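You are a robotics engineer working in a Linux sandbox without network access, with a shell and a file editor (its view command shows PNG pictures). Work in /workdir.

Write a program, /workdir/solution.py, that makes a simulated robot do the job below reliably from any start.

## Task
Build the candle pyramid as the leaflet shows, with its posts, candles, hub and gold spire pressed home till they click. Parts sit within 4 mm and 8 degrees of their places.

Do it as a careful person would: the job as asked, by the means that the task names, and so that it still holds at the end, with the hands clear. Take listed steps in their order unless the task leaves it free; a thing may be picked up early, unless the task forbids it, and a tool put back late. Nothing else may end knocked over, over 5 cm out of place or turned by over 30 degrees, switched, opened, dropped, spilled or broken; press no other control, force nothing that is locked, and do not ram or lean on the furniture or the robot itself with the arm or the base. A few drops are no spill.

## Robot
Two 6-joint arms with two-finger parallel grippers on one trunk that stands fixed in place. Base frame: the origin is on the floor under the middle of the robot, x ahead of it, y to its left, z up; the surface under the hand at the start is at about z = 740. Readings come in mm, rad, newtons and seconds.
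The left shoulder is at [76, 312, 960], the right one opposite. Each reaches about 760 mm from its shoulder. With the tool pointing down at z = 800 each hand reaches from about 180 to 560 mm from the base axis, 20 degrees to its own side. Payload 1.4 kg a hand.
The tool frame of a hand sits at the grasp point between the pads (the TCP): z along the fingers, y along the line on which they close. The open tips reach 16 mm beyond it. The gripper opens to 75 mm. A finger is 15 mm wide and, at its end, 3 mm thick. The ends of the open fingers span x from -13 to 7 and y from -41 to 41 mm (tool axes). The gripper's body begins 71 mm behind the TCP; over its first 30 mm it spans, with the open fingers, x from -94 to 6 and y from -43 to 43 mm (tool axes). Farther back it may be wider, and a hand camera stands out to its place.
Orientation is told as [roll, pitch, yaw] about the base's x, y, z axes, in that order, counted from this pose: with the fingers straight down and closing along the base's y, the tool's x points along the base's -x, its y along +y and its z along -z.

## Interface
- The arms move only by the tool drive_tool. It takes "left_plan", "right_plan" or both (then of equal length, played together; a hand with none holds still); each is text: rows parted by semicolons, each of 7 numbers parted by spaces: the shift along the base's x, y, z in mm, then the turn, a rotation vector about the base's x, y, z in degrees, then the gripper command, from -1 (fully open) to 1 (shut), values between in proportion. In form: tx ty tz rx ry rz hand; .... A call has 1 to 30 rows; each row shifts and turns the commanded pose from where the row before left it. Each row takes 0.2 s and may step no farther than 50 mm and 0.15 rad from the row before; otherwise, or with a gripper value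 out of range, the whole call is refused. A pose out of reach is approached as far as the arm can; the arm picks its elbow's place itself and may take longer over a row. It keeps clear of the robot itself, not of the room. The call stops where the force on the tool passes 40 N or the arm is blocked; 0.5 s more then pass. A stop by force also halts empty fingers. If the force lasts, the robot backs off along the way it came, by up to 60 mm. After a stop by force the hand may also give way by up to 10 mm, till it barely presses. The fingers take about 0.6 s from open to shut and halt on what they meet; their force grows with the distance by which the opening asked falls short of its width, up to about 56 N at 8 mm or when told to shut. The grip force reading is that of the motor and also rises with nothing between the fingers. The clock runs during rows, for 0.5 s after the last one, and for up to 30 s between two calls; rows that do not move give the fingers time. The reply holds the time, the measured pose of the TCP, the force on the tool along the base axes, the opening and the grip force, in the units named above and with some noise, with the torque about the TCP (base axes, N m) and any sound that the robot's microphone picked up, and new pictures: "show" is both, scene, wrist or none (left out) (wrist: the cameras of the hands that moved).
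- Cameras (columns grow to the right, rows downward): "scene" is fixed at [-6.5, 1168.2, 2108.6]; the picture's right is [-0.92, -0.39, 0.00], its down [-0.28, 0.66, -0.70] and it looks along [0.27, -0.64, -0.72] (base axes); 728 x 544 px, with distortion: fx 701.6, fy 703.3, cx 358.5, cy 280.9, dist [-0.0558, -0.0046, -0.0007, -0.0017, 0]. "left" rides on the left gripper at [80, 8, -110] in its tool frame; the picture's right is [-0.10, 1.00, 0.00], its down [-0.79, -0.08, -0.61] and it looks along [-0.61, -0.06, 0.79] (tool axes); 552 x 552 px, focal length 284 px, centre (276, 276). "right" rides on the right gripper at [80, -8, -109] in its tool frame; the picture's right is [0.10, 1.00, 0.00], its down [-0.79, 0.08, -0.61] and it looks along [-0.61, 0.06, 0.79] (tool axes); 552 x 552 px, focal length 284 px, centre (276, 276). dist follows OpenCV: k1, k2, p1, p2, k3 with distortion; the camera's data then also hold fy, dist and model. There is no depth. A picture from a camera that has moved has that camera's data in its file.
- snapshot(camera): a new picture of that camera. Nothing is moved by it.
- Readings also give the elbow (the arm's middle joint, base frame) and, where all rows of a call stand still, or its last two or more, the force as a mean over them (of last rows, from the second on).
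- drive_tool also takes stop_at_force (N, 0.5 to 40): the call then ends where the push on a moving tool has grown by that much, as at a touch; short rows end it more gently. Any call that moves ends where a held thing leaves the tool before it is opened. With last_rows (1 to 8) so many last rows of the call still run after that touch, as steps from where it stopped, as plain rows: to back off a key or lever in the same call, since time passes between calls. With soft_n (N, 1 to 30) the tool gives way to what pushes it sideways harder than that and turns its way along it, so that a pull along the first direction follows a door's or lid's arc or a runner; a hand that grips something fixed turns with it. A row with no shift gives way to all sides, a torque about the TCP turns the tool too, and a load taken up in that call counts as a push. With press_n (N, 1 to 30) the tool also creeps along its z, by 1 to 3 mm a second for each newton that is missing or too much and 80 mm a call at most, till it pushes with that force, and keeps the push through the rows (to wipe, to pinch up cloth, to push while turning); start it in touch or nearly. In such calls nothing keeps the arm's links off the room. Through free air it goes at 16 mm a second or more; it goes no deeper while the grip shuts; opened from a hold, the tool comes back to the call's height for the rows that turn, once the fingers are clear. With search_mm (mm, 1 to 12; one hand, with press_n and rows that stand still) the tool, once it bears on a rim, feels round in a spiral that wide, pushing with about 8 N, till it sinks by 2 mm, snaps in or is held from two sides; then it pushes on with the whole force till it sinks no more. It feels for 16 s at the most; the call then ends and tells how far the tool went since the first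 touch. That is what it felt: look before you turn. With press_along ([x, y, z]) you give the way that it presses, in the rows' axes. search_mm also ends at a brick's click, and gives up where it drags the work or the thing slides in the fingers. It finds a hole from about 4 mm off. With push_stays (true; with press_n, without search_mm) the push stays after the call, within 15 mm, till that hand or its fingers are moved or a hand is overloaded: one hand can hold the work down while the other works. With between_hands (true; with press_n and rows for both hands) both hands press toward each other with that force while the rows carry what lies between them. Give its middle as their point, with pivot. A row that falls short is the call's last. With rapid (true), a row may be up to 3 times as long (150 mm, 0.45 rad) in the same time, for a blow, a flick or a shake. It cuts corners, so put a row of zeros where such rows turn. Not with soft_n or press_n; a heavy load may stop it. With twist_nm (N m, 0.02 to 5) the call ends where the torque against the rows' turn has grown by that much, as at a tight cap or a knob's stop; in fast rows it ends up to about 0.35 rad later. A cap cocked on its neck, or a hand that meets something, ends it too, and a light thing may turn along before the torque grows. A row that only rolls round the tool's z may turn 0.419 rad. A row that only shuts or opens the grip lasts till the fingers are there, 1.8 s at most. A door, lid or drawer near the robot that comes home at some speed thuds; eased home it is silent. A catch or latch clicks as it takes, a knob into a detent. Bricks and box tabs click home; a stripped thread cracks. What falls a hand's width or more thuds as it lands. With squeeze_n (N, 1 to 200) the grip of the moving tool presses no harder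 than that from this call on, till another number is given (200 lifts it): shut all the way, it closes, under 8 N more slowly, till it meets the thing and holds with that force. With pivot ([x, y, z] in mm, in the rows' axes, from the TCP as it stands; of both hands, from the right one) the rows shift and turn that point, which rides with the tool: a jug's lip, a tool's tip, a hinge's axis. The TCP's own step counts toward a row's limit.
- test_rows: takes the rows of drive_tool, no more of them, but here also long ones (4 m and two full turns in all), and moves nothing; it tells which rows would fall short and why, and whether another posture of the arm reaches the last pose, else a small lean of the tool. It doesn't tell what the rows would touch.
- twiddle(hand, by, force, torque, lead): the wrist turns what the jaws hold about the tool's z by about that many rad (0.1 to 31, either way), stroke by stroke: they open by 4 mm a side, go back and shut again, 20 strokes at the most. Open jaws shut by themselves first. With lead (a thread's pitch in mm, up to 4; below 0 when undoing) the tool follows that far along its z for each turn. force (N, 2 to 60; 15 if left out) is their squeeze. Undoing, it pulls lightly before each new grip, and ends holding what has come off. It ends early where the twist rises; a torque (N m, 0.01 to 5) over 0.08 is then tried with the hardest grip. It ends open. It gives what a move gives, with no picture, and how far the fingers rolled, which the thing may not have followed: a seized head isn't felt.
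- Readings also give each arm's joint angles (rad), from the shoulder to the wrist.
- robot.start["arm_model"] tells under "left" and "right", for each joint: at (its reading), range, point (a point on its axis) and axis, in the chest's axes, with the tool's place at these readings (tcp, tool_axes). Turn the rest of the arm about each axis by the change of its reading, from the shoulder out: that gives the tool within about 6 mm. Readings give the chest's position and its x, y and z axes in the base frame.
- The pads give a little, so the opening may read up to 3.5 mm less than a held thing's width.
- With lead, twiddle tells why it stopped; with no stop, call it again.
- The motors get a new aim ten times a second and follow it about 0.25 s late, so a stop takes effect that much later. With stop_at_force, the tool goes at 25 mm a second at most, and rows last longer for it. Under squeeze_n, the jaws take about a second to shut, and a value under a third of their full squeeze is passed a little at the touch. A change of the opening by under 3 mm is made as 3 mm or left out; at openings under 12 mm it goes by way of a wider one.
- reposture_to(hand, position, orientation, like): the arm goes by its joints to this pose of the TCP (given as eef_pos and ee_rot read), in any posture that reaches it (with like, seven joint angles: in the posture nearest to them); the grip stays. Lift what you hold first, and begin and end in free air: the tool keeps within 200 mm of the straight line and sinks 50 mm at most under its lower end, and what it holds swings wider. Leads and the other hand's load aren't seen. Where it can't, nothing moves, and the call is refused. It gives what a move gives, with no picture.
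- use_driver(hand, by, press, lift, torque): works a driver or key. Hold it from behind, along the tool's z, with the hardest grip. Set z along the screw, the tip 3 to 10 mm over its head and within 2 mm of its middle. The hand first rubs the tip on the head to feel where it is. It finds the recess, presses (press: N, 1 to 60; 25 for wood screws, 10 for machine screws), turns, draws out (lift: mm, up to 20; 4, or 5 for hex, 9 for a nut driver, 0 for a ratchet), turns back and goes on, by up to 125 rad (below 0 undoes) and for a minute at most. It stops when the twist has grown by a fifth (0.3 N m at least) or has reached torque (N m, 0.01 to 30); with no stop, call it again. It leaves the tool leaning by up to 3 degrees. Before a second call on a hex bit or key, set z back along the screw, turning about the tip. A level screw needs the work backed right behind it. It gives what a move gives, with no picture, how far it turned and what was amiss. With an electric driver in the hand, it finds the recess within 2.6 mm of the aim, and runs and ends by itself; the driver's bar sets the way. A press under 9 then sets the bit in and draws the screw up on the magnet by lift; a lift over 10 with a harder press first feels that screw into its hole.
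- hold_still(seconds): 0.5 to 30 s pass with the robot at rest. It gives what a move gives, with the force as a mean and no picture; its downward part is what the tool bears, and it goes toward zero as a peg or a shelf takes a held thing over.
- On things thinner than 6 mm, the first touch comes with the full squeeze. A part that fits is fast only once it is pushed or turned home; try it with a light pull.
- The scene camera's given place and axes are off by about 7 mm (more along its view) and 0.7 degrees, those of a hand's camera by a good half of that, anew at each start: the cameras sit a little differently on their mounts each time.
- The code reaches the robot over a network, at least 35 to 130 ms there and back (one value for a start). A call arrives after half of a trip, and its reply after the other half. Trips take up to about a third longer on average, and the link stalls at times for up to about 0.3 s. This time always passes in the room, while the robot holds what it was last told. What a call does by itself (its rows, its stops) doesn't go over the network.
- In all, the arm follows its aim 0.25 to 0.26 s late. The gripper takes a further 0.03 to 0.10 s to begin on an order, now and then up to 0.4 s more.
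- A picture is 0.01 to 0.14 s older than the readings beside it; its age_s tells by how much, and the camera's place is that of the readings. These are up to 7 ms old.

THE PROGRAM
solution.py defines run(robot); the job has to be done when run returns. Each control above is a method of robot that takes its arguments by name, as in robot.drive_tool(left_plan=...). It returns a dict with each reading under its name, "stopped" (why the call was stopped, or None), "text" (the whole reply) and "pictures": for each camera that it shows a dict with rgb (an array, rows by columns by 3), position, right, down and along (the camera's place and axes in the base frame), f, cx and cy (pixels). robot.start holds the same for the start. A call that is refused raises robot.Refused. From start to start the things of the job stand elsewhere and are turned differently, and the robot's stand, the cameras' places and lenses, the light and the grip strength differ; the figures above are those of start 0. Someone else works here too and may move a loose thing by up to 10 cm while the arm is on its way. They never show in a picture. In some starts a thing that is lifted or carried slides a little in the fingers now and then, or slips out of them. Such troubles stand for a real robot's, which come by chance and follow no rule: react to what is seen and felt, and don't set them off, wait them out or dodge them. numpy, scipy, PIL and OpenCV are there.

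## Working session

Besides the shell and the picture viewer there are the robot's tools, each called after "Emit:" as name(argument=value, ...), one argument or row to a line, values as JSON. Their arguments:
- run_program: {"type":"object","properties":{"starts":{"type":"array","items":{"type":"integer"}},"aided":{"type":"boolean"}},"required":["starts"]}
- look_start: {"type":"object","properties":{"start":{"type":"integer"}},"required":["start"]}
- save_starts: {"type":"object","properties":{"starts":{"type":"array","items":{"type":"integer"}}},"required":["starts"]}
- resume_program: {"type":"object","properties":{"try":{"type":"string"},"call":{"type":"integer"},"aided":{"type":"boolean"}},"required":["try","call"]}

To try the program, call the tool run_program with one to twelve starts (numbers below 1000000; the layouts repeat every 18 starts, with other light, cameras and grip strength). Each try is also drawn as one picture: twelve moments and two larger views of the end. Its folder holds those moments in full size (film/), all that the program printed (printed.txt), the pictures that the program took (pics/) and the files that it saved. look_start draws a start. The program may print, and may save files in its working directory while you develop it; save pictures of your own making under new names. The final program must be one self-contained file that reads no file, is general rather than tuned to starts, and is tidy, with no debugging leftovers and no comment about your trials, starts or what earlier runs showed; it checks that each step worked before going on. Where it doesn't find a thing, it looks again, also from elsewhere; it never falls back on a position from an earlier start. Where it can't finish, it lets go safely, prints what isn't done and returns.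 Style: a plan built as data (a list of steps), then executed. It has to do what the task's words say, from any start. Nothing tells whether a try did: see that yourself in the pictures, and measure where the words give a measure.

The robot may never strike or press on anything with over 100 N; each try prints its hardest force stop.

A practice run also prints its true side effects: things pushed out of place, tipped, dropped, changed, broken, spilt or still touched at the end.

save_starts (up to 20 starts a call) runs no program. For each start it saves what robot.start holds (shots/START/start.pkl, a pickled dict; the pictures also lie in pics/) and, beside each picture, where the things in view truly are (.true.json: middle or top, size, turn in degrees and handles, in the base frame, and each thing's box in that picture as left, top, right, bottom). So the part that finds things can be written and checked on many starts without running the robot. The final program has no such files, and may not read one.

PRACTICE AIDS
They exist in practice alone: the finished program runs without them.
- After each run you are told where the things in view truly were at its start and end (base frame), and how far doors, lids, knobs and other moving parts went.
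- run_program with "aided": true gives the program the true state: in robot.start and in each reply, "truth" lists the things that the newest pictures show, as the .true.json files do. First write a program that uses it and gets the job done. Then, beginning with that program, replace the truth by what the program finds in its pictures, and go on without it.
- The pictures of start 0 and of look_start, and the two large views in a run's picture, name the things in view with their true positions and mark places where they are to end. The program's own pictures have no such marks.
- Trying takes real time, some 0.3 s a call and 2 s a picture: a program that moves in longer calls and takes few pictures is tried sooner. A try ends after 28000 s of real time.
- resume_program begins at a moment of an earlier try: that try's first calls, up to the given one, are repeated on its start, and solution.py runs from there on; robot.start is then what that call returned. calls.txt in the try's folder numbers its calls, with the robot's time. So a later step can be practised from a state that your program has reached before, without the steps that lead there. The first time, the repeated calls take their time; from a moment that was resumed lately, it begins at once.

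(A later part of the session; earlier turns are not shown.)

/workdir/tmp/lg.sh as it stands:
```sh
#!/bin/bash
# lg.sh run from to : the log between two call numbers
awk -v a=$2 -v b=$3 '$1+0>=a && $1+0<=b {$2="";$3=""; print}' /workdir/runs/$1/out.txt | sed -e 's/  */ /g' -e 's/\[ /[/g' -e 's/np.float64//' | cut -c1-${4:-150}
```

```bash
cd /workdir; cat tmp/dev.py | head -150; for d in runs/033_start4* runs/034_start4*; do echo "== $d"; awk '/enter 11.20/ && !s {s=1} s && /let_go|TROUBLE/ {print; exit} s' $d/out.txt | grep -v WATCH | sed -e 's/  */ /g' -e 's/\[ /[/g' | awk '{$2="";$3=""; print}' | sed -e 's/look right crown [^O]*OFF/L/' -e 's/look left crown [^O]*OFF/L/' -e 's/line <[^>]*> err \[[^]]*\]/line/' -e 's/hand.*//' | cut -c1-70 | tr '\n' '|' | cut -c1-900; echo; done
```

```text
# ======== development harness
import pickle, time, os, glob, functools, traceback, sys
np.set_printoptions(linewidth=220, suppress=True, precision=2)
LOG = open('out.txt', 'w'); T0 = time.time(); ST = {'calls': 0, 'time': 0, 'depth': 0, 'pic': 0, 'truth': []}
def note(*a): print('%3d %4d %4d' % (ST['calls'], ST['time'], time.time() - T0), ' ' * ST['depth'], *a, file=LOG, flush=True)
def brief(x):
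    if isinstance(x, Arm): return x.name
    if isinstance(x, Body): return x.kind.name if x.kind else '?'
    if isinstance(x, Kind): return x.name
    if isinstance(x, Step): return str(x)
    if isinstance(x, np.ndarray) and x.shape == (4, 4):
        z = x[:3, 2]; return '<%.1f %.1f %.1f p%d h%d>' % (*x[:3, 3], np.degrees(np.arccos(min(1, abs(z[2])))), np.degrees(np.arctan2(x[0, 1] * -1, x[1, 1])))
    if isinstance(x, (float, np.floating)): return '%.2f' % x
    if isinstance(x, (int, str, bool, np.bool_)) or x is None: return str(x)
    if isinstance(x, tuple) and len(x) < 7: return '(' + ' '.join(map(brief, x)) + ')'
    return ''
def trace(cls, name, after=None):
    f = getattr(cls, name)
    @functools.wraps(f)
    def g(self, *a, **k):
        if after is None: note(name, *map(brief, a))
        ST['depth'] += 1
        try: r = f(self, *a, **k)
        finally: ST['depth'] -= 1
        if after: note(name, *after(self, r, *a, **k))
        return r
    setattr(cls, name, g)
class Spy:
    def __init__(s, robot): s.robot, s.start, s.Refused = robot, robot.start, robot.Refused
    def __getattr__(s, n):
        def call(**k):
            if ST['calls'] > MAX_CALLS: raise Abort
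            r = getattr(s.robot, n)(**k); ST['calls'] += 1; ST['time'] = r.get('time', ST['time'])
            if 'left_eef_pos' in r: ST['last'] = (r['time'], r['left_eef_pos'], r['right_eef_pos'])
            extra = [l for l in r['text'].split('\n') if l and not l.startswith(('time', 'left_', 'right_', 'chest', 'picture')) and 'joints allow' not in l and not l.startswith('stops so far')]
            if extra and n != 'snapshot': note('!!', ' / '.join(extra)[:400])
            if 'truth' in r and r.get('pictures'): ST['truth'] = r['truth']
            return r
        return call
def tip(arm):
    b = arm.load
    return carry(b.pose(), (0, 0, b.solid.skin[:, 2].min())) if b else arm.pose()[:3, 3]
def off(self, arm):
    if not arm.load or 'seat' not in ST or ST['seat'].part is not arm.load: return ''
    return 'OFF %s tilt %.1f' % (ST['seat'].offset(), np.degrees(np.arccos(min(1, arm.load.pose()[2, 2]))))
TRUE = {'pyramid base': (BASE, 32), 'turntable': (TURNTABLE, 81), 'little fir': (FIR, 27), 'little toadstool': (TOADSTOOL, 20.5), 'turned post': (POST, 63.5), 'red candle': (CANDLE, 35), 'fan hub': (HUB, 16)}
_look = Sight.look
def look(self, arm, *needed, f=_look):
    pic = self.picture; keep = []
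    self.picture = lambda a: keep.append(pic(a)) or keep[-1]
    try: return f(self, arm, *needed)
    finally:
        del self.picture
        v = keep[0]; self.world.arrange(v); im = cv2.resize(v.rgb.astype('u1')[:, :, ::-1], None, fx=2, fy=2, interpolation=cv2.INTER_CUBIC)
        for b in self.world.parts + arm.fingers:
            for p in v.outline(b.solid, b.pose())[1]: cv2.circle(im, tuple(int(x) for x in ((p + .5) * 2 - .5) * 16), 12, (255, 0, 255), -1, cv2.LINE_AA, 4)
        cv2.imwrite('v%04d.jpg' % ST['calls'], im[::-1, ::-1][330:])
        pickle.dump((v.rgb.astype('u1'), arm.name, v.pose, arm.pose(), arm.gap, [(b.kind.name, b.pose(), self.quality.get(b), b is arm.load) for b in self.world.parts], ST['truth']), open('p%04d.pkl' % ST['calls'], 'wb'))
        q = self.quality; show = list(needed) + [b for b in q if b not in needed and b.kind and (b.kind is BASE or q[b][0] < SURE and q[b][1] > 30)]
        arm = arm if f is _look else self.world.arms[OTHER_HAND[arm.name]]
        note('look' if f is _look else 'WATCH', arm.name, ' '.join('%s %.2f/%d' % (b.kind.name[:6], *q.get(b, (0, 0))) for b in show), off(self, arm), 'hand %s' % arm.load.local[:3, 3] if arm.load else '')
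Sight.look = look; _watch = Sight.watch; Sight.watch = lambda s, a, p: look(s, a, p, f=_watch)
for n in ('reach', 'stroke', 'put_aside', 'aim', 'pick', 'let_go', 'turn_rotor', 'fit', 'align', 'search', 'relay', 'set_down', 'recover', 'survey', 'press_on', 'press_down', 'stand_by', 'shove'):
    if hasattr(Builder, n): trace(Builder, n)
for n in ('enter', 'sink', 'bottom_out'): trace(Seating, n)
_sinit = Seating.__init__
def sinit(self, *a): _sinit(self, *a); ST['seat'] = self; note('seating')
Seating.__init__ = sinit
_tinit = Trouble.__init__
class Abort(Exception): pass
def tinit(self, *a):
    note('TROUBLE', a[0]); _tinit(self, *a); ST['troubles'] = ST.get('troubles', 0) + 1
    if ST['troubles'] > MAX_TROUBLES: raise Abort
MAX_TROUBLES = 99; MAX_CALLS = 1000
Trouble.__init__ = tinit
trace(Builder, 'misfit', lambda s, r, *a: ('%.2f aside %.2f high %.1f deg, clicks %d popped %d' % (r[0], r[1], r[2] / DEG, s.world.clicks, s.world.popped),))
trace(Builder, 'stroke_plan', lambda s, r, *a: (brief(r),))
trace(Sight, 'best_spin', lambda s, r, *a: ('%.0f' % (r / DEG),))
trace(Moves, 'coax', lambda s, r, arm, *a: ('F', arm.force, off(s, arm)))
trace(Sight, 'confirm', lambda s, r, v, b, h, g, *a: (b.kind.name, brief(h), len(g), r, brief(b.pose()) if r else '', s.quality.get(b) if r else ''))
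trace(Sight, 'mend', lambda s, r, v, b: (b.kind.name, s.quality.get(b), brief(b.pose())))
trace(Moves, 'travel', lambda s, r, arm, T: (arm.name, brief(T), gap_between(T, arm.pose())[:3], 'q3 %.2f' % arm.angles[2]))
trace(Moves, 'line', lambda s, r, arm, *T, **k: (brief(T[-1]), 'err', gap_between(T[-1], arm.pose())[:3], 'F', arm.force, off(s, arm)))
trace(Moves, 'push', lambda s, r, arm, f, *a: (f, 'F', arm.force, 'gap', arm.gap, off(s, arm)))
trace(Moves, 'relax', lambda s, r, arm: ('F', arm.force, off(s, arm)))
trace(Moves, 'grip', lambda s, r, arm, o: (brief(o), 'gap', arm.gap, 'F', arm.force))
DROPS = []; FORCE_DROPS = False
_send = Moves.send
def send(self, arm, commands):
    if arm.load and arm.load.kind.name in DROPS and 'seat' in ST and ST['seat'].part is arm.load and len(commands) > 5:
        DROPS.remove(arm.load.kind.name); f = ST['rng'].uniform(.25, 1); note('FORCED DROP', arm.load.kind.name, '%.2f' % f)
        _send(self, arm, commands[:int(f * len(commands)) + 1]); note('dropped at', brief(arm.load.pose())); self.grip(arm, arm.gap + 10); self.grip(arm, 0.0); raise Trouble('forced drop')
    return _send(self, arm, commands)
Moves.send = send
class Pack(pickle.Pickler):
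    def persistent_id(s, o):
        if isinstance(o, (Kind, Solid, Step)): return next(i for i, x in enumerate(shared()) if x is o)
        if isinstance(o, Spy): return 'robot'
        if isinstance(o, type) and o.__name__ in CLASSES: return o.__name__
class Unpack(pickle.Unpickler):
    def persistent_load(s, i): return s.robot if i == 'robot' else globals()[i] if isinstance(i, str) else shared()[i]
CLASSES = 'Builder World Arm Body Sight Moves'.split()
def shared():
    kinds = [BASE, POST_RACK, VANE_RACK, TURNTABLE, FIR, TOADSTOOL, POST, CANDLE, CROWN, HUB, VANE, SPIRE]
    return kinds + [k.solid for k in kinds] + FINGERS + [PALM] + PLAN
def key(last): return '%.1f_%s' % (last[0], '_'.join('%.0f' % x for x in (*last[1], *last[2])))
def checkpoint(b, index):
    a = b.active; b.moves.send(a, [a.command])
    with open('ck_%s.pkl' % key(ST['last']), 'wb') as f: Pack(f).dump((b, index, ST['calls']))
    note('CHECKPOINT before step', index, 'call', ST['calls'], 'real %d s' % (time.time() - T0))
def begin(robot):
    robot = Spy(robot); st = robot.start
    if st.get('time', 0) > 1:
        now = np.r_[st['time'], st['left_eef_pos'], st['right_eef_pos']]
        far = lambda f: np.abs(np.float64(os.path.basename(f)[3:-4].split('_')) - now).max()
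        f = min(sorted(glob.glob('/workdir/runs/*/ck_*.pkl'), reverse=True), key=far); note('resume', f, now); assert far(f) < 4, now
        u = Unpack(open(f, 'rb')); u.robot = robot; b, index, ST['calls'] = u.load(); w = b.world
        if not hasattr(b, 'watcher'):
            b.watcher = None; seated = sum(x.kind.click for x in w.kit if x.seat); w.clicks, w.popped = seated, seated - w.clicks
        return b, index
    return Builder(robot), -1
def run(robot):
    b, first = begin(robot); first = max(first, 0)
    ST['rng'] = np.random.default_rng(int(abs(robot.start['right_eef_pos'][0] * 1000 + robot.start['left_eef_pos'][1] * 10)))
    if FORCE_DROPS: DROPS.append(str(ST['rng'].choice(['fir', 'fir', 'fir', 'toadstool', 'candle'])))
    try:
        for i in range(first, min(len(PLAN), first + STEPS)):
            note('=== STEP', i, PLAN[i])
            if carry_out(b, PLAN[i]): 
                note('GAVE UP'); print('GAVE UP at', i)
                if not (FORCE_DROPS and PLAN[i].kind in (FIR, TOADSTOOL, CANDLE) and not b.active.load): break
                x = b.spare(PLAN[i].kind)[0]; x.seat = PLAN[i]; x.found = True; b.world.clicks += x.kind.click
            checkpoint(b, i + 1)
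    except Exception:
        note(traceback.format_exc()); print(traceback.format_exc()[-300:])
== runs/033_start400

== runs/033_start401
349   enter 11.20 3 6|352   L [-0.7 -1.14 14.43] tilt 0.3 |355   L [-1.01 -0.93 14.82] tilt 0.2 |358   L [-1.53 -0.23 14.39] tilt 0.1 |359   line F [0.8 0.2 -0.6] OFF [-0.96 0.41 7.78] tilt 0.2|359   sink 3|360   line F [0.7 -0.1 0. ] OFF [-0.65 0.23 3.26] tilt 0.3|360   bottom_out|360   let_go right base|

== runs/033_start402
377   enter 11.20 3 6|380   L [0.24 0.16 15.23] tilt 0.2 |381   line F [-0.5 0.4 0.5] OFF [-0.11 0.5 8.15] tilt 0.2|381   sink 3|382   line F [0.3 -0.3 0.3] OFF [-0.44 0.73 3.91] tilt 0.1|382   bottom_out|382   let_go right base|

== runs/033_start403
457   enter 11.20 3 6|460   L [-1.44 -0.03 12.52] tilt 0.3 |463   L [0.27 -0.9 14.51] tilt 0.1 |466   L [0.23 -1.21 14.68] tilt 0.1 |467   line F [0.1 0.3 0.2] OFF [-0.22 -0.56 6.4 ] tilt 0.2|467   sink 3|468   line F [0.7 1.5 -0.1] OFF [-1.33 -1.02 2.05] tilt 0.2|468   bottom_out|468   let_go right base|

== runs/033_start404
379   enter 11.20 3 6|382   L [0.53 0.82 12.56] tilt 0.3 |385   L [-0.39 -0.57 13.63] tilt 0.2 |386   line F [0.9 -0.9 1. ] OFF [-0.51 -0.65 7.35] tilt 0.3|386   sink 3|387   line F [-1. -1.4 -0.3] OFF [-1.07 -0.17 1.47] tilt 0.4|387   bottom_out|387   let_go right base|

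== runs/033_start405
443   enter 11.20 3 6|446   L [0.15 -0.26 12.41] tilt 0.3 |447   line F [-0.5 -1.1 0.2] OFF [-0.67 0.18 6.52] tilt 0.2|447   sink 3|448   line F [0.8 -0.2 -0.7] OFF [-0.5 -0.11 2.62] tilt 0.4|448   bottom_out|448   let_go right base|

== runs/033_start406
417   enter 11.20 3 6|420   L [0.18 0.82 14.9 ] tilt 0.5 |423   L [-0.97 0.42 11.31] tilt 0.1 |424   line F [1. -1.1 0.3] OFF [-0.32 0.89 7.27] tilt 0.2|424   sink 3|425   line F [0.4 0.3 -0.5] OFF [-0.45 0.85 3.35] tilt 0.2|425   bottom_out|425   let_go right base|

== runs/033_start407
387   enter 11.20 3 6|390   L [-0.36 -0.2 13.36] tilt 0.1 |391   line F [0.7 0.2 0.5] OFF [-1.25 0.02 7.05] tilt 0.1|391   sink 3|392   line F [0. 0.5 0. ] OFF [-1.02 0.4 3.25] tilt 0.3|392   bottom_out|392   let_go right base|

== runs/033_start408
375   enter 11.20 3 6|378   L [-1.41 0.81 14.46] tilt 0.1 |381   L [0.72 -0.32 15.6 ] tilt 0.1 |382   line F [-0.7 0.7 3.7] OFF [3.63 -0.09 11.07] tilt 0.5|385   L [-0.6 -0.1 14.74] tilt 0.8 |386   line F [-0.7 -0.1 2.5] OFF [0.81 -0.11 10.25] tilt 0.5|389   L [0.08 1.5 11.08] tilt 0.7 |392   L [-0.73 -0. 15.05] tilt 0.1 |393   line F [0.1 -0.1 0.4] OFF [0.6 0.05 9.32] tilt 0.1|393   sink 3|394   line F [-0.5 -1.3 2. ] OFF [0.42 0.35 7.48] tilt 0.1|395   line F [-0.8 -0.2 2.1] OFF [0.33 0.17 7.18] tilt 0.1|396   line F [-1.5 0. 1.9] OFF [0.34 0.62 6.78] tilt 0.1|399   L [1.82 0.13 13. ] tilt 2.6 |402   L [3.08 -0.09 26.81] tilt 9.6 |403   !! stopped in row 2 (right |403   TROUBLE the right arm stopped short|

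== runs/033_start409
383   enter 11.20 3 6|386   L [-0.76 0.34 13.96] tilt 0.1 |387   line F [1.5 -0.5 -0.2] OFF [-0.51 0.71 6.52] tilt 0.1|387   sink 3|388   line F [-0.8 0.2 0.6] OFF [-0.1 0.69 2.09] tilt 0.1|388   bottom_out|388   let_go right base|

== runs/033_start410
346   enter 11.20 3 6|349   L [-0.41 0.03 14.56] tilt 0.2 |350   line F [0.5 0. 0.4] OFF [-0.69 0.32 6.96] tilt 0.1|350   sink 3|351   line F [-0.7 -0.2 0.1] OFF [0.07 0.35 3.62] tilt 0.3|351   bottom_out|351   let_go right base|

== runs/033_start411
387   enter 11.20 3 6|390   L [0.5 -1.45 14.09] tilt 0.5 |393   L [0.21 -0.03 14.8 ] tilt 0.4 |394   line F [0.1 -0.4 0.3] OFF [-0.08 0.19 8.2 ] tilt 0.5|394   sink 3|395   line F [-0.1 0.1 -0.3] OFF [0.09 0.28 4.29] tilt 0.6|395   bottom_out|395   let_go right base|

== runs/034_start412
385   enter 11.20 3 6|388   L [0.26 -0.24 16.05] tilt 0.2 |389   !! heard: pop, pop|389   line F [1.2 1.6 -0.1] OFF [0.85 -0.43 10.21] tilt 0.2|390   !! heard: snap, snap|392   L [-0.77 0.48 13.35] tilt 0.3 |393   line F [0.4 -0.2 0.7] OFF [0.38 0.74 9.45] tilt 0.3|393   sink 3|394   line F [1. -0.5 0.3] OFF [0.3 1. 5.37] tilt 0.3|394   bottom_out|394   let_go right base|

== runs/034_start413
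343   enter 11.20 3 6|346   L [0.79 -0.38 14.58] tilt 0.4 |349   L [-0.71 0.27 14.12] tilt 0.6 |350   line F [-0.2 -0.5 0.1] OFF [-1.03 0.11 6.68] tilt 0.3|350   sink 3|351   line F [-0.6 0.1 0.3] OFF [-0.42 0.32 4.12] tilt 0.4|351   bottom_out|351   let_go right base|

== runs/034_start414
380   enter 11.20 3 6|383   L [-1. 0.12 13.31] tilt 0.2 |384   line F [0.7 0.2 0. ] OFF [-0.86 0.26 6.98] tilt 0.2|384   sink 3|385   line F [0.8 0.2 0.1] OFF [-0.99 0.29 3.24] tilt 0.2|385   bottom_out|385   let_go right base|

== runs/034_start415
366   enter 11.20 3 6|369   L [0.47 0.71 13.96] tilt 0.2 |372   L [-0.52 0.21 13.79] tilt 0.3 |373   line F [0.7 -0.2 0.1] OFF [-0.71 0.48 7.03] tilt 0.3|373   sink 3|374   line F [-0.3 -0.1 0.3] OFF [-0.86 0.09 3. ] tilt 0.3|374   bottom_out|374   let_go right base|

== runs/034_start416
398   enter 11.20 3 6|401   L [0.79 0.27 14.91] tilt 0.1 |404   L [0.04 -0.22 13.85] tilt 0.0 |405   line F [0.1 -0.3 0.5] OFF [-0.03 -0. 8.17] tilt 0.1|405   sink 3|406   line F [0.4 0.3 0.6] OFF [-0.39 -0.15 2.1 ] tilt 0.1|406   bottom_out|406   let_go right base|

== runs/034_start417
336   enter 11.20 3 6|339   L [-0.76 -1.28 14.9 ] tilt 0.1 |342   L [-1.03 -1.09 15.71] tilt 0.1 |345   L [0.39 0.44 13. ] tilt 0.2 |346   line F [0.6 0.2 0.1] OFF [0.63 0.35 9.06] tilt 0.4|346   sink 3|347   line F [0.3 0.4 0.5] OFF [0.53 0.65 6.53] tilt 0.5|348   line F [-0.6 0. 0.6] OFF [0.58 0.71 4.7 ] tilt 0.4|348   bottom_out|348   let_go right base|

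== runs/034_start418
391   enter 11.20 3 6|394   L [5.49 -0.49 27.09] tilt 1.9 |395   !! stopped in row 11 (right |395   TROUBLE the right arm stopped short|

== runs/034_start419
350   enter 11.20 3 6|353   L [-0.54 -0.55 12.17] tilt 0.1 |354   line F [0.1 -0.1 0.7] OFF [0.09 -0.36 8.47] tilt 0.3|354   sink 3|355   line F [0.1 0.5 -0.4] OFF [-0.29 -0.23 4.47] tilt 0.1|355   bottom_out|355   let_go right base|

== runs/034_start420
408   enter 11.20 3 6|411   L [0.5 0.86 14.8 ] tilt 0.3 |414   L [-0.06 0.94 15.86] tilt 0.2 |415   !! heard: pop, pop|415   line F [0.8 -0.2 1.5] OFF [0.44 0.34 9.86] tilt 0.2|416   !! heard: snap, snap|418   L [0.69 1.46 15.61] tilt 1.0 |421   L [-0.17 0.73 12.13] tilt 0.4 |424   L [-0.28 1.2 15.83] tilt 0.2 |427   L [-0.36 0.75 15.87] tilt 0.2 |428   line F [-0.1 -0.1 -0.3] OFF [-0.41 0.22 7.92] tilt 0.1|428   sink 3|429   line F [1.6 -0.3 0.2] OFF [-0.52 -0.19 2.46] tilt 0.1|429   bottom_out|429   let_go left base|

== runs/034_start421
400   enter 11.20 3 6|403   L [-0.06 -0.14 15.96] tilt 0.2 |404   line F [1. -1. 0.4] OFF [-0.01 -0.2 7.51] tilt 0.1|404   sink 3|405   line F [0. 0.2 -0.6] OFF [-0.5 0.75 2.53] tilt 0.1|405   bottom_out|405   let_go right base|

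== runs/034_start422
379   enter 11.20 3 6|382   L [-0.2 -0.46 13.83] tilt 0.2 |383   line F [0.5 -0.6 1.2] OFF [-0.11 -0.23 7.99] tilt 0.2|383   sink 3|384   line F [-0.3 -0.7 -0.1] OFF [0.19 -0.14 2.56] tilt 0.2|384   bottom_out|384   let_go right base|

== runs/034_start423
369   enter 11.20 3 6|372   L [0.71 0.32 15.12] tilt 0.5 |375   L [1.94 -0.39 26.5 ] tilt 8.3 |376   !! stopped in row 19 (right |376   TROUBLE the right arm stopped short|
```

```bash
cd /workdir; for d in runs/03[0-4]_start* runs/02*_start*; do [ -f $d/out.txt ] && awk -v d=$(basename $d) '/ pick /{p=$0} /left the tool/{sub(/^ *[0-9]+ +[0-9]+ +[0-9]+ +/,"",p); print d, $1, $7,$8, p, "| prev:", substr(prev,15,70)} {prev=$0}' $d/out.txt; done | sed -e 's/  */ /g' | cut -c1-170; echo; grep -h " pick .* crown" runs/03[0-4]_start*/out.txt | awk '{print $5,$8,$9,$10,$11}' | sort | uniq -c | sort -rn | head -20
```

```text
030_start200 390 / stopped pick right crown plate <18.6 0.0 18.2 p37 h0> | prev: look right crown 0.75/152 base 0.82/91 OFF [-0.14 0.83 14.52] til
030_start201 142 row 16 pick right fir <-2.5 -7.0 20.5 p44 h70> | prev: seating
030_start202 402 / stopped pick right crown plate <-9.3 16.1 18.2 p37 h119> | prev: let_go right base
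032_start305 395 row 5 pick right hub <-2.6 -2.2 22.1 p29 h40> | prev: grip 0.00 gap 56.1 F [-1.37 0.25 2.2 ]
033_start405 151 row 3 pick left fir <-6.4 -3.7 32.5 p44 h29> | prev: coax F [-1.5 1.6 5.9] OFF [0.07 0.32 6.32] tilt 0.3
033_start405 177 row 4 pick right fir <10.5 -6.0 29.8 p62 h150> | prev: grip 0.00 gap 19.0 F [-1.78 -2.06 4.38]
033_start405 465 row 7 pick right hub <-2.7 -4.7 21.7 p37 h59> | prev: seating
033_start408 403 row 2 pick right crown plate <18.6 0.0 18.2 p37 h0> | prev: look right crown 0.63/139 base 0.82/89 OFF [ 3.08 -0.09 26.81] til
034_start418 395 row 11 pick right crown plate <18.6 0.0 18.2 p37 h0> | prev: look right crown 0.69/158 base 0.81/87 OFF [ 5.49 -0.49 27.09] til
034_start420 369 row 6 pick right crown plate <18.6 0.0 18.2 p37 h0> | prev: grip 0.00 gap 39.1 F [ 0.1 -0.18 1.88]
034_start421 365 row 6 pick right crown plate <18.6 0.0 18.2 p37 h0> | prev: grip 0.00 gap 39.1 F [ 0.13 -0.57 2.27]
034_start421 421 / stopped pick right hub <-2.6 -2.2 22.1 p29 h40> | prev: seating
034_start423 376 row 19 pick right crown plate <36.6 0.0 18.2 p37 h0> | prev: look right crown 0.70/127 base 0.81/87 OFF [ 1.94 -0.39 26.5 ] til
034_start423 403 / stopped pick right hub <-2.7 -4.7 21.7 p37 h59> | prev: seating
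034_start423 417 row 5 pick right hub <-0.9 -5.4 21.7 p37 h80> | prev: grip 0.00 gap 56.2 F [-0.71 -0.37 1.88]
026_start105 108 row 7 pick left fir <-7.3 1.3 20.5 p44 h-10> | prev: seating
026_start110 374 row 5 pick right crown plate <20.6 0.0 19.6 p29 h0> | prev: sink 

     29 right <18.6 0.0 18.2 p37
     26 right <23.0 0.0 18.8 p21
     12 right <36.6 0.0 18.2 p37
      3 right <34.6 0.0 17.5 p44
      2 right <-9.3 16.1 18.2 p37
      2 left <-8.3 -14.3 17.5 p44
      1 right <38.6 0.0 18.6 p29
```

```bash
cd /workdir; tmp/lg.sh 034_start421 405 440 170; echo;  tmp/lg.sh 034_start423 381 425 170
```

```text
405 line <498.2 -33.1 906.8 p35 h10> err [-0.93 0.61 -0.47] F [0. 0.2 -0.6] OFF [-0.5 0.75 2.53] tilt 0.1
405 bottom_out
405 let_go right base
406 relax F [0.5 -1.1 -0.2] OFF [-0.57 0.66 3.11] tilt 0.1
407 grip 41.20 gap 40.7 F [0.11 0.26 0.06]
408 line <497.2 -32.6 951.9 p35 h10> err [0.2 -0.33 -3.39] F [-0.6 -0.4 -1.5]
409 WATCH right crown 0.70/105 base 0.84/51
410 look right crown 0.72/92
410 misfit 0.90 aside -0.64 high 0.1 deg, clicks 6 popped 0
411 CHECKPOINT before step 14 call 411 real 1460 s
411 === STEP 14 fit the hub
411 fit fit the hub
411 misfit 402.17 aside -172.26 high 0.1 deg, clicks 6 popped 0
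411 pick right hub <-2.6 -2.2 22.1 p29 h40>
411 reach right hub <-2.6 -2.2 22.1 p29 h40> 71.00
412 travel left <285.0 330.0 1000.0 p14 h0> [4.18 0.49 3.47] q3 1.90
413 travel right <497.4 -441.1 807.2 p29 h29> [-0.39 1.72 -0.86] q3 1.70
414 best_spin 0
414 look right hub 0.85/160 base 0.75/46
415 line <497.2 -441.2 776.2 p29 h29> err [0.84 0.65 0.19] F [1.3 0.2 1.3]
416 best_spin 0
416 look right hub 0.83/166 base 0.71/46
417 line <497.1 -441.3 762.2 p29 h29> err [-0.71 -0.12 -1.58] F [0. 0.5 1.2]
418 grip 0.00 gap 56.1 F [-0.35 0.3 1.83]
419 line <496.7 -441.3 794.3 p30 h29> err [-1.76 0.27 -0.14] F [0.4 0. -0.7]
420 best_spin 0
420 look right hub 0.81/144 base 0.75/52 hand [7.35 -0.11 19.64]
420 seating
421 !! heard: thud / stopped in row 9 (right hand): the held thing left the tool; the commanded pose is now the measured one
421 TROUBLE the right arm stopped short
421 recover None
422 relax F [0.3 0.3 -1.1] OFF [-26.14 -164.44 -14.72] tilt 3.0
423 grip 30 gap 30.0 F [0.81 0.23 0.13]
424 line <527.6 -192.4 968.3 p27 h28> err [-0. 0.13 -0.66] F [-2. -0.8 -1.4]
425 travel right <440.0 -200.1 1059.6 p17 h13> [-1.84 0.76 2.93] q3 0.99
426 look right base 0.76/160
426 best_spin -5
426 best_spin 15
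426 confirm hub turntable 2 False
426 confirm hub None 0 False
426 search
427 travel right <407.2 -220.9 949.0 p10 h-6> [0.1 2.82 -2.64] q3 1.59
428 look right base 0.77/168
428 best_spin 5
428 best_spin 10
428 confirm hub turntable 2 False
428 best_spin -25
428 confirm hub None 1 False
429 travel right <513.6 -216.7 944.0 p14 h-8> [1.63 -1.64 2.69] q3 1.02
430 look right base 0.72/72
430 best_spin -30
430 best_spin -30
430 confirm hub turntable 2 False
430 best_spin 5
430 confirm hub None 1 False
431 travel right <404.6 -65.8 949.0 p10 h15> [-1.98 -4.79 -2.69] q3 1.22
432 look right base 0.58/137
432 best_spin -30
432 best_spin 15
432 confirm hub turntable 2 False
432 confirm hub None 0 False
433 travel right <496.2 -63.5 937.9 p18 h9> [-2.56 1.4 -4.13] q3 0.88
434 look right base 0.82/39
434 best_spin -5
434 best_spin 0
434 confirm hub turntable 2 False
434 confirm hub None 0 False
435 travel right <372.0 -283.7 930.9 p21 h30> [0.91 -1.52 -1.8 ] q3 2.04
436 look right base 0.83/124 vane 0.20/35
436 best_spin 30
436 best_spin 10
436 confirm hub turntable 2 False
436 best_spin 10
436 confirm hub None 1 False
437 travel right <490.7 -280.5 930.9 p21 h28> [1.93 -2.29 1.53] q3 1.49
438 look right base 0.81/100
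438 best_spin -5
438 best_spin -30
438 confirm hub turntable 2 False
438 confirm hub None 0 False
439 travel right <286.2 -224.6 948.9 p10 h-3> [-0.09 -0.49 0.14] q3 2.07
440 look right base 0.80/130
440 best_spin 5
440 best_spin 10
440 confirm hub turntable 2 False
440 best_spin 20
440 confirm hub None 1 False

381 travel right <394.9 -70.9 1055.9 p17 h33> [-0.39 0.37 -4.85] q3 0.84
382 look right base 0.50/184 post 0.36/50
382 confirm crown plate base 17 True <467.8 -29.8 889.5 p0 h18> ((0.8056396814922951), 92)
382 search
382 fit fit the crown plate
382 misfit 3.41 aside 3.91 high 0.5 deg, clicks 6 popped 0
382 misfit 3.41 aside 3.91 high 0.5 deg, clicks 6 popped 0
382 press_down crown plate base <0.0 0.0 145.4 p0 h0>
382 reach right crown plate <16.6 0.0 17.5 p44 h0> 48.50
383 travel right <483.5 -24.5 952.0 p44 h18> [4.01 -1.61 -1.66] q3 1.54
384 look right crown 0.76/131 base 0.80/42
385 line <485.7 -23.0 917.2 p44 h18> err [0.95 0.32 2.04] F [0.4 -0.2 0.7]
386 look right crown 0.72/138 base 0.82/64
387 line <485.9 -22.7 902.7 p44 h18> err [0.48 -0.46 2.08] F [0.6 0.8 0. ]
389 grip 0.00 gap 39.1 F [0.24 -0.09 1.79]
389 seating
389 bottom_out
389 let_go right base
390 relax F [-0.7 -1.4 -1. ] OFF [-0.4 0.65 -0.18] tilt 0.1
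391 grip 46.60 gap 46.1 F [-0.01 -0.37 -0.6 ]
392 line <486.0 -22.8 948.6 p44 h18> err [0.57 -0.44 -1.51] F [0.7 0.4 -0.5]
393 look right crown 0.77/129 base 0.82/53
393 misfit 1.23 aside -0.37 high 0.3 deg, clicks 6 popped 0
394 CHECKPOINT before step 14 call 394 real 1399 s
394 === STEP 14 fit the hub
394 fit fit the hub
394 misfit 395.37 aside -172.35 high 0.1 deg, clicks 6 popped 0
394 pick right hub <-2.7 -4.7 21.7 p37 h59>
394 reach right hub <-2.7 -4.7 21.7 p37 h59> 71.00
395 travel right <491.3 -425.9 807.2 p37 h34> [-0.76 -0.76 2.91] q3 1.82
396 best_spin 0
396 look right hub 0.84/156 base 0.78/69
397 line <490.5 -425.6 775.9 p37 h34> err [-0.31 -1.34 0.49] F [-0.7 -0.8 -0.4]
398 best_spin 0
398 look right hub 0.84/134 base 0.79/59
399 line <490.5 -425.8 761.8 p36 h34> err [0.76 -0.16 0.04] F [-0.4 0.2 1.1]
400 grip 0.00 gap 57.1 F [-0.09 -0.49 2.22]
401 line <491.2 -425.5 795.4 p37 h34> err [-0.44 -0.57 -1.7 ] F [-0.3 0.4 -1.5]
402 best_spin 0
402 look right hub 0.76/125 base 0.79/69 hand [8.92 -0.07 19.95]
402 seating
403 !! heard: thud / stopped in row 9 (right hand): the held thing left the tool; the commanded pose is now the measured one
403 TROUBLE the right arm stopped short
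403 recover None
404 relax F [0.4 0.3 0.3] OFF [-27.12 -166.71 -11.5 ] tilt 1.7
405 grip 30 gap 30.0 F [0.25 0.07 -0.24]
406 line <537.0 -184.8 972.4 p35 h43> err [-0.41 0.76 -1.46] F [-1.9 -0.7 -1. ]
407 travel right <452.4 -195.4 1056.0 p17 h13> [-0.49 1.04 0.41] q3 0.85
408 look right base 0.72/157
408 best_spin -5
408 best_spin 5
408 confirm hub turntable 2 False
408 best_spin 0
408 confirm hub None 1 True <542.9 -227.2 740.0 p0 h-18> ((0.808851299674533), 109)
408 search
408 fit fit the hub
408 misfit 211.99 aside -172.50 high 0.0 deg, clicks 6 popped 0
408 pick right hub <-0.9 -5.4 21.7 p37 h80>
408 reach right hub <-0.9 -5.4 21.7 p37 h80> 71.00
409 travel right <540.3 -232.0 807.0 p36 h61> [2.55 -3.3 0.72] q3 1.55
410 best_spin 0
410 look right hub 0.86/160 base 0.81/123
411 line <540.5 -232.1 775.7 p36 h61> err [-0.78 -0.08 1.22] F [-0.7 0.2 -0.2]
412 best_spin 0
412 look right hub 0.84/138 base 0.79/86
413 line <540.5 -232.1 761.7 p36 h61> err [-1.73 -0.3 -1.55] F [0.2 -0.5 0.4]
416 grip 0.00 gap 56.2 F [-0.71 -0.37 1.88]
417 !! stopped in row 5 (right hand): the held thing left the tool; the commanded pose is now the measured one
417 TROUBLE the right arm stopped short
417 recover None
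418 relax F [0.4 -0.3 0.6] OFF [-49.71 -207.52 -138.67] tilt 0.1
419 grip 30 gap 30.0 F [0.01 -0.05 -0.12]
420 line <540.9 -233.6 844.5 p36 h61> err [-0.2 0.26 -0.63] F [0.2 0.6 -1.4]
421 travel right <455.2 -233.5 969.7 p17 h8> [-0.15 0.81 0.8 ] q3 1.40
422 look right base 0.83/130
422 best_spin -5
422 best_spin 0
422 confirm hub turntable 2 False
422 best_spin 0
422 confirm hub None 1 True <541.0 -227.8 740.0 p0 h-14> ((0.8244889295023758), 121)
422 search
422 fit fit the hub
422 misfit 212.00 aside -172.48 high 0.0 deg, clicks 6 popped 0
422 pick right hub <-0.0 -5.4 21.7 p37 h90>
422 reach right hub <-0.0 -5.4 21.7 p37 h90> 71.00
423 travel right <539.7 -233.1 807.0 p36 h75> [5.89 -0.36 2.58] q3 1.38
424 best_spin 0
424 look right hub 0.85/170 base 0.81/134
425 line <539.8 -233.2 775.7 p36 h75> err [-0.98 -0.73 0.59] F [0. 0.3 1.6]
```

View /workdir/runs/034_start421/film.png

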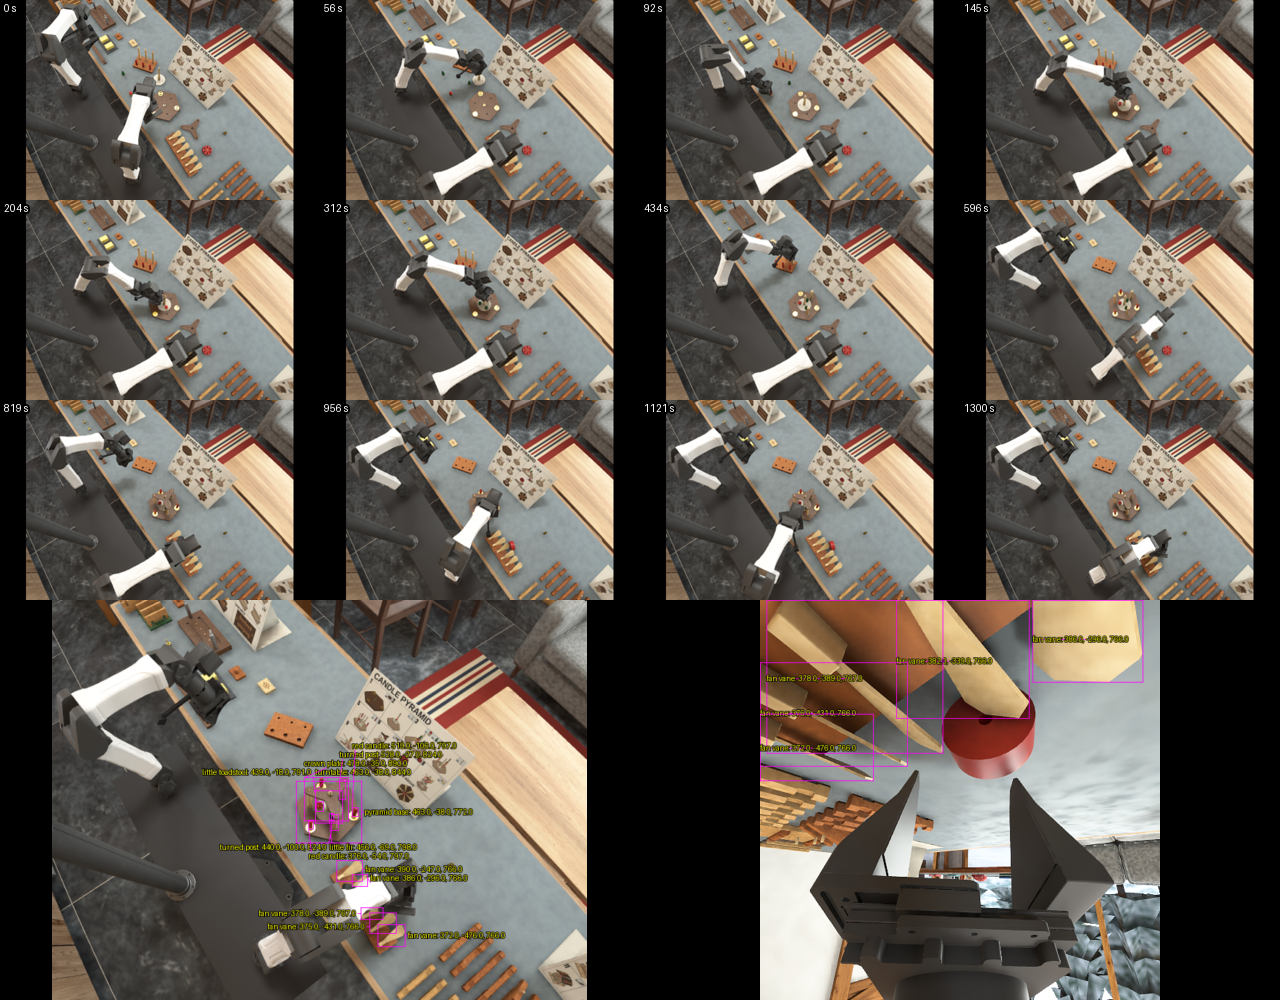

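```bash
cd /workdir; cat src/70_grips.py src/55_find.py; sed -n 160,226p src/80_build.py
```

```text
# ---------------------------------------------------------------- choosing grips

PITCHES = np.array([15, 22, 30, 37, 44, 50, 56, 62]) * DEG
ACROSS = np.array([(56, 0), (62, 0), (75, 0), (90, 0), (110, 0), (60, 180), (75, 180), (90, 180)]) * DEG    # for a lying part: pitch, roll
LOWEST_CORNER, TIP = np.array([6.5, 0.0, 16.0]), np.array([1.4, 0.0, 16.0])
AWKWARD = 9.0       # the cost of a move from which on another way is sought


@cache
def grips(kind):
    """Tool poses in a part's frame, by hold and pitch and then by heading, and a cost for each."""
    tools, costs = [], []
    for rank, (forward, height) in enumerate(kind.holds):
        choices = [(tool_at((forward - 1, 0, height), -pitch) @ pose(-LOWEST_CORNER), steepness(kind, pitch)) for pitch in PITCHES]
        if kind.rolls:
            choices += [(tool_at((4, 0, height + 5), -pitch) @ at(0, 0, 0, roll) @ pose(-TIP), 1.5) for pitch, roll in ACROSS]
        for tool, cost in choices:
            foot = carry(inverse(tool), -UP * 10) - (80, 0, -110)
            aslant = np.arccos(unit(foot) @ (-0.61, 0, 0.79))
            tools.append([at(0, 0, 0, np.pi * (2 * k / kind.headings + (forward < 0))) @ tool for k in range(kind.headings)])
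            costs.append(kind.step * rank + cost + min(lack(-aslant, -32 * DEG, 12 * DEG), 3))
    return np.array(tools), np.array(costs)


def steepness(kind, pitch):
    """The cost of a pitch. The flatter the fingers lie, the more a push down goes sideways."""
    return 0.4 * ((pitch - 35 * DEG) / (25 * DEG)) ** 2 + (kind.click and kind.gentle) * lack(-pitch, -37 * DEG, 9 * DEG)


def lack(value, enough, scale):
    return (np.maximum(enough - value, 0) / scale) ** 2


def hover_height(kind, T, tool):
    """How far over its grip the hand has to be for the fingertips to clear the part."""
    return max(45.0, carry(T, kind.solid.skin)[:, 2].max() - tool[2, 3] + 36)


class Access:
    """The cost for an arm of each grip on a part that has the pose T. Collisions are checked on demand."""

    def __init__(self, arm, kind, T, obstacles, margin, choices=None):
        self.pose, self.obstacles, self.own = T, obstacles, Obstacles([(kind.solid, T)])
        self.grips, costs = choices or grips(kind)
        self.fingers, self.body = gripper_points(min(kind.width + 2 * margin, OPENING))
        error = arm.effects @ arm.errors
        tools = pose(-error[:3]) @ T @ self.grips
        tools[..., :3, :3] = turn(-error[3:]) @ tools[..., :3, :3]
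        angles, over = arm.solve(tools), arm.solve(pose(UP * 70) @ tools @ pose(R=turn((0, kind.lean, 0))))
        slack = np.minimum(arm.slack(angles), arm.slack(over) + 0.04)
        self.cost = costs[:, None] + 2 * lack(slack, 0.3, 0.25) + lack(slack, 0.08, 0.03)
        self.cost += 0.6 * (angles[..., 4] - np.pi / 2) ** 2 + 0.2 * angles[..., 5] ** 2
        self.cost += AWKWARD * (T[2, 3] > TABLE + 50) * (-self.grips[..., 2, 2] > np.cos(kind.pitch))
        for failed in arm.failed:
            near = np.linalg.norm(tools[..., :2, 3] - failed[:2, 3], axis=-1) < 30
            self.cost += 3 * near * np.exp(((tools[..., :3, :3] * failed[:3, :3]).sum((-1, -2)) - 3) / (13 * DEG) ** 2)
        self.cost[(slack < (0 if choices else 0.06)) | (tools[..., 2, 2] > -0.2)] = np.inf
        self.checked = np.zeros(self.cost.shape, bool)

    def check(self, index):
        if self.checked[index]:
            return
        self.checked[index] = True
        tool = self.pose @ self.grips[index]
        fingers, body = carry(tool, self.fingers), carry(tool, self.body)
        near = self.obstacles.clearance(np.vstack([fingers + UP * lift for lift in (0, 8, 20)]), 8)
        far = near > 0.8 and min(self.own.clearance(body) + 4, *(self.obstacles.clearance(body + UP * lift) for lift in (0, 25, 50)))
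        self.cost[index] += np.inf if far < 7 else lack(near, 7, 5) + 2 * lack(far, 22, 14)

    def best(self):
        while True:
            index = np.unravel_index(self.cost.argmin(), self.cost.shape)
            if self.checked[index] or self.cost[index] == np.inf:
                return self.cost[index], self.grips[index]
            self.check(index)


def best_grip(pick, place, period, bound=np.inf):
    """The cost of the cheapest grip that suits both ends, and that grip. From the bound on, a cost counts as endless."""
    rows, headings = pick.cost.shape
    stride = max(1, round(headings * period / (2 * np.pi)))
    while True:
        alike = place.cost.reshape(rows, -1, stride)
        total = pick.cost + np.tile(alike.min(1), headings // stride)
        row, side = np.unravel_index(total.argmin(), total.shape)
        other = alike[row, :, side % stride].argmin() * stride + side % stride
        if total.min() >= bound:
            return np.inf, None
        if pick.checked[row, side] and place.checked[row, other]:
            return total.min(), pick.grips[row, side]
        place.check((row, other))
        if place.cost[row, other] < np.inf:
            pick.check((row, side))


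def unexplained(view):
    """At every second pixel, how much likelier its colour is on each material than on what the model shows."""
    rgb = cv2.GaussianBlur(view.rgb, (0, 0), 0.6)[::2, ::2]
    colours = colour_space(rgb, view.cloth)
    pixels = np.mgrid[0:view.size[0]:2, 0:view.size[1]:2].T.astype(float)
    shown = np.hstack([view.cast(row.reshape(-1, 2))[1] for row in np.array_split(pixels, 8)]).reshape(rgb.shape[:2])
    shown[shown == ROOM] = CLOTH
    like = {material: likeness(colours, material) + 0.03 for material in range(CLOTH, GRIPPER + 1)}
    near = {material: cv2.dilate(np.uint8(shown == material), np.ones((5, 5))) for material in np.unique(shown)}
    known = np.max([like[material] * near[material] for material in near], 0)
    hidden = near.get(GRIPPER, 0)
    return {material: np.float32(np.clip(np.log(like[material] / known), -2, 2) * (1 - hidden)) for material in like}


def candidates(view, gains, solids, rests):
    """Poses on the table at which these (solid, pose) pairs would explain the picture, the best first."""
    eye, layout = view.pose[:3, 3], view.layout
    materials = np.concatenate([solid.materials for solid, _ in solids])
    skin = np.vstack([carry(T, solid.skin[::7]) for solid, T in solids])
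    promise = np.max([gains[material] for material in set(materials) - {HOLE, STEEL}], 0)

    def on_table(pixels, height):
        rays = view.rays(pixels)
        return eye + rays * ((TABLE + height - eye[2]) / np.minimum(rays[:, 2:], -0.15))

    height = np.mean([carry(rest, skin)[:, 2].mean() for rest in rests])
    spots = on_table(2.0 * np.argwhere(cv2.erode(promise, np.ones((2, 2))) > 1)[:, ::-1], height)
    spots = spots[(abs(spots[:, 0] - 480) < 290) & (abs(spots[:, 1]) < 620) & (np.linalg.norm(spots - eye, axis=1) < 3 * (eye[2] - TABLE))]
    cell = max(40, np.ptp(skin, axis=0).max() / 2.5)
    _, members, counts = np.unique(spots[:, :2] // cell, axis=0, return_inverse=True, return_counts=True)
    found = []
    for index in np.flatnonzero(counts >= 5):
        spot = spots[members == index].mean(0)
        for rest in rests:
            T = shifted(rest, np.r_[spot[:2] - carry(rest, skin)[:, :2].mean(0), TABLE])
            pixels, depth = view.project(carry(T, skin))
            if depth.min() < 60:
                continue
            low, high = np.int32(pixels.min(0) // 2 - 5), np.int32(pixels.max(0) // 2 + 6)
            view.arrange([(solid, T @ local) for solid, local in solids])
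            grid = np.mgrid[low[0]:high[0], low[1]:high[1]].T
            shown = view.cast(2.0 * grid.reshape(-1, 2))[1].reshape(grid.shape[:2])
            body = np.uint8(shown > CLOTH)
            rim = cv2.dilate(body, np.ones((5, 5))) - cv2.dilate(body, np.ones((3, 3)))
            play = int(0.4 * cell * view.focal[0] / depth.mean()) + 2
            size, corner = tuple(high - low + 2 * play), np.float32([[1, 0, play - low[0]], [0, 1, play - low[1]]])
            layers = [(gains[material], shown == material) for material in np.unique(shown[body > 0])]
            layers.append((-promise.clip(0) * float(min(2, 0.7 * body.sum() / max(rim.sum(), 1))), rim))
            score = sum(cv2.matchTemplate(cv2.warpAffine(gain, corner, size), np.float32(mask), cv2.TM_CCORR)
                        for gain, mask in layers) / max(body.sum(), 12)
            _, best, _, place = cv2.minMaxLoc(score)
            middle = pixels.mean(0, keepdims=True)
            shift = on_table(middle + 2 * (np.array(place) - play), height) - on_table(middle, height)
            found.append((best, shifted(T, shift[0] * (1, 1, 0))))
    view.layout = layout
    return sorted((pair for pair in found if pair[0] > 0.35), key=lambda pair: -pair[0])
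        """
        local, axis, best = self.rotor.local, self.rotor.pose()[:2, 3], (AWKWARD + 3, 0.0)
        if parts[0].kind is VANE:
            return wrap(bearing(axis - self.nearer(self.rack.pose()[:2, 3]).foot) + 15 * DEG - heading(host.pose() @ seat))
        for angle in sorted(np.arange(-180, 180, 12) * DEG, key=abs):
            effort = (angle != 0) * 0.5 + abs(angle) / 3
            self.rotor.local = at(0, 0, 0, angle) @ local
            goal = host.pose() @ seat
            cost, arm, _, _ = self.parts_plan(parts, goal, best[0] - effort)
            if arm:
                aslant = bearing(goal[:2, 3] - axis) - bearing(axis - arm.foot)
                best = min(best, (cost + effort + 2 * np.sin(aslant) ** 2, angle))
        self.rotor.local = local
        return best[1]

    def best_shove(self, vanes):
        """How far to push the rack away so that these vanes are easy to grip, short of touching anything else."""
        family = self.world.family(self.rack)
        others = Obstacles(placed(body for body in self.world.parts if body not in family))
        cloud = np.vstack([carry(T, solid.skin) for solid, T in placed(family)])
        wanted, way = ROOMY - min(vane.pose()[0, 3] for vane in vanes), 0
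        while way < wanted and others.tree.query(cloud + self.rack.pose()[:3, 0] * (way + 3))[0].min() > 12:
            way += 3
        return way

    def stops(self, part):
        """Poses on free spots of the table in which the part can be left for a moment, the handiest first."""
        yaws = heading(part.pose()) + np.array([0] if part.kind.headings > 3 else [0, 40, -40]) * DEG
        rests = [at(0, 0, 0, yaw) for yaw in yaws] + (lying(part.kind)[::3] if lies(part.pose()) else [])
        reach = np.linalg.norm(carry(rests[-1], part.solid.skin)[:, :2], axis=1).max()
        spots = np.mgrid[290:620:40, -460:440:40, TABLE:TABLE + 1].reshape(3, -1).T
        room = self.obstacles(part).tree.query(spots + UP * 10)[0] - reach
        costs = np.hypot(spots[:, 0] - 350, spots[:, 1] / 2) / 100 + lack(room, 70, 25)
        return [shifted(T, spots[index]) for index in np.argsort(costs) if room[index] > 15 for T in rests]

    # ------------------------------------------------------------ handling

    def shake(self, host):
        """After a touch, the host may have slid a little and the rotor may have turned."""
        self.world.loosen(host.chain()[-1], spread(0.4, 0, 0, 0.25))
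        if self.rotor in host.chain():
            self.world.loosen(self.rotor, spread(0.15, 0.25, 0, 3))
            self.sight.spun = self.rotor

    def sighted(self, arm, part, grip, planned):
        """The tool's pose for a grip on a part, after a look. It has to be near the planned one."""
        self.sight.look(arm, part)
        goal = part.pose() @ grip
        if np.linalg.norm(gap_between(planned, goal) * (1, 1, 1, 60, 60, 60)) > 16:
            raise Trouble(f"the {part.kind.name} has been moved")
        return goal

    def reach(self, arm, part, grip, opening):
        """Brings the open fingers down on both sides of a part."""
        moves, kind = self.moves, part.kind
        self.use(arm)
        arm.opening = min(opening, OPENING)
        planned = part.pose() @ grip
        moves.travel(arm, shifted(planned, UP * hover_height(kind, part.pose(), planned)))
        goal = self.sighted(arm, part, grip, planned)
        moves.line(arm, shifted(goal, UP * 40), shifted(goal, UP * 14))
        goal = self.sighted(arm, part, grip, goal)
        moves.settle(arm, shifted(goal, UP * 14), (2.8, 2.8, 8))
        moves.line(arm, goal)
        if moves.settle(arm, goal, 2.0) > 2:
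            raise Trouble(f"the fingers do not get round the {kind.name}", part)
```

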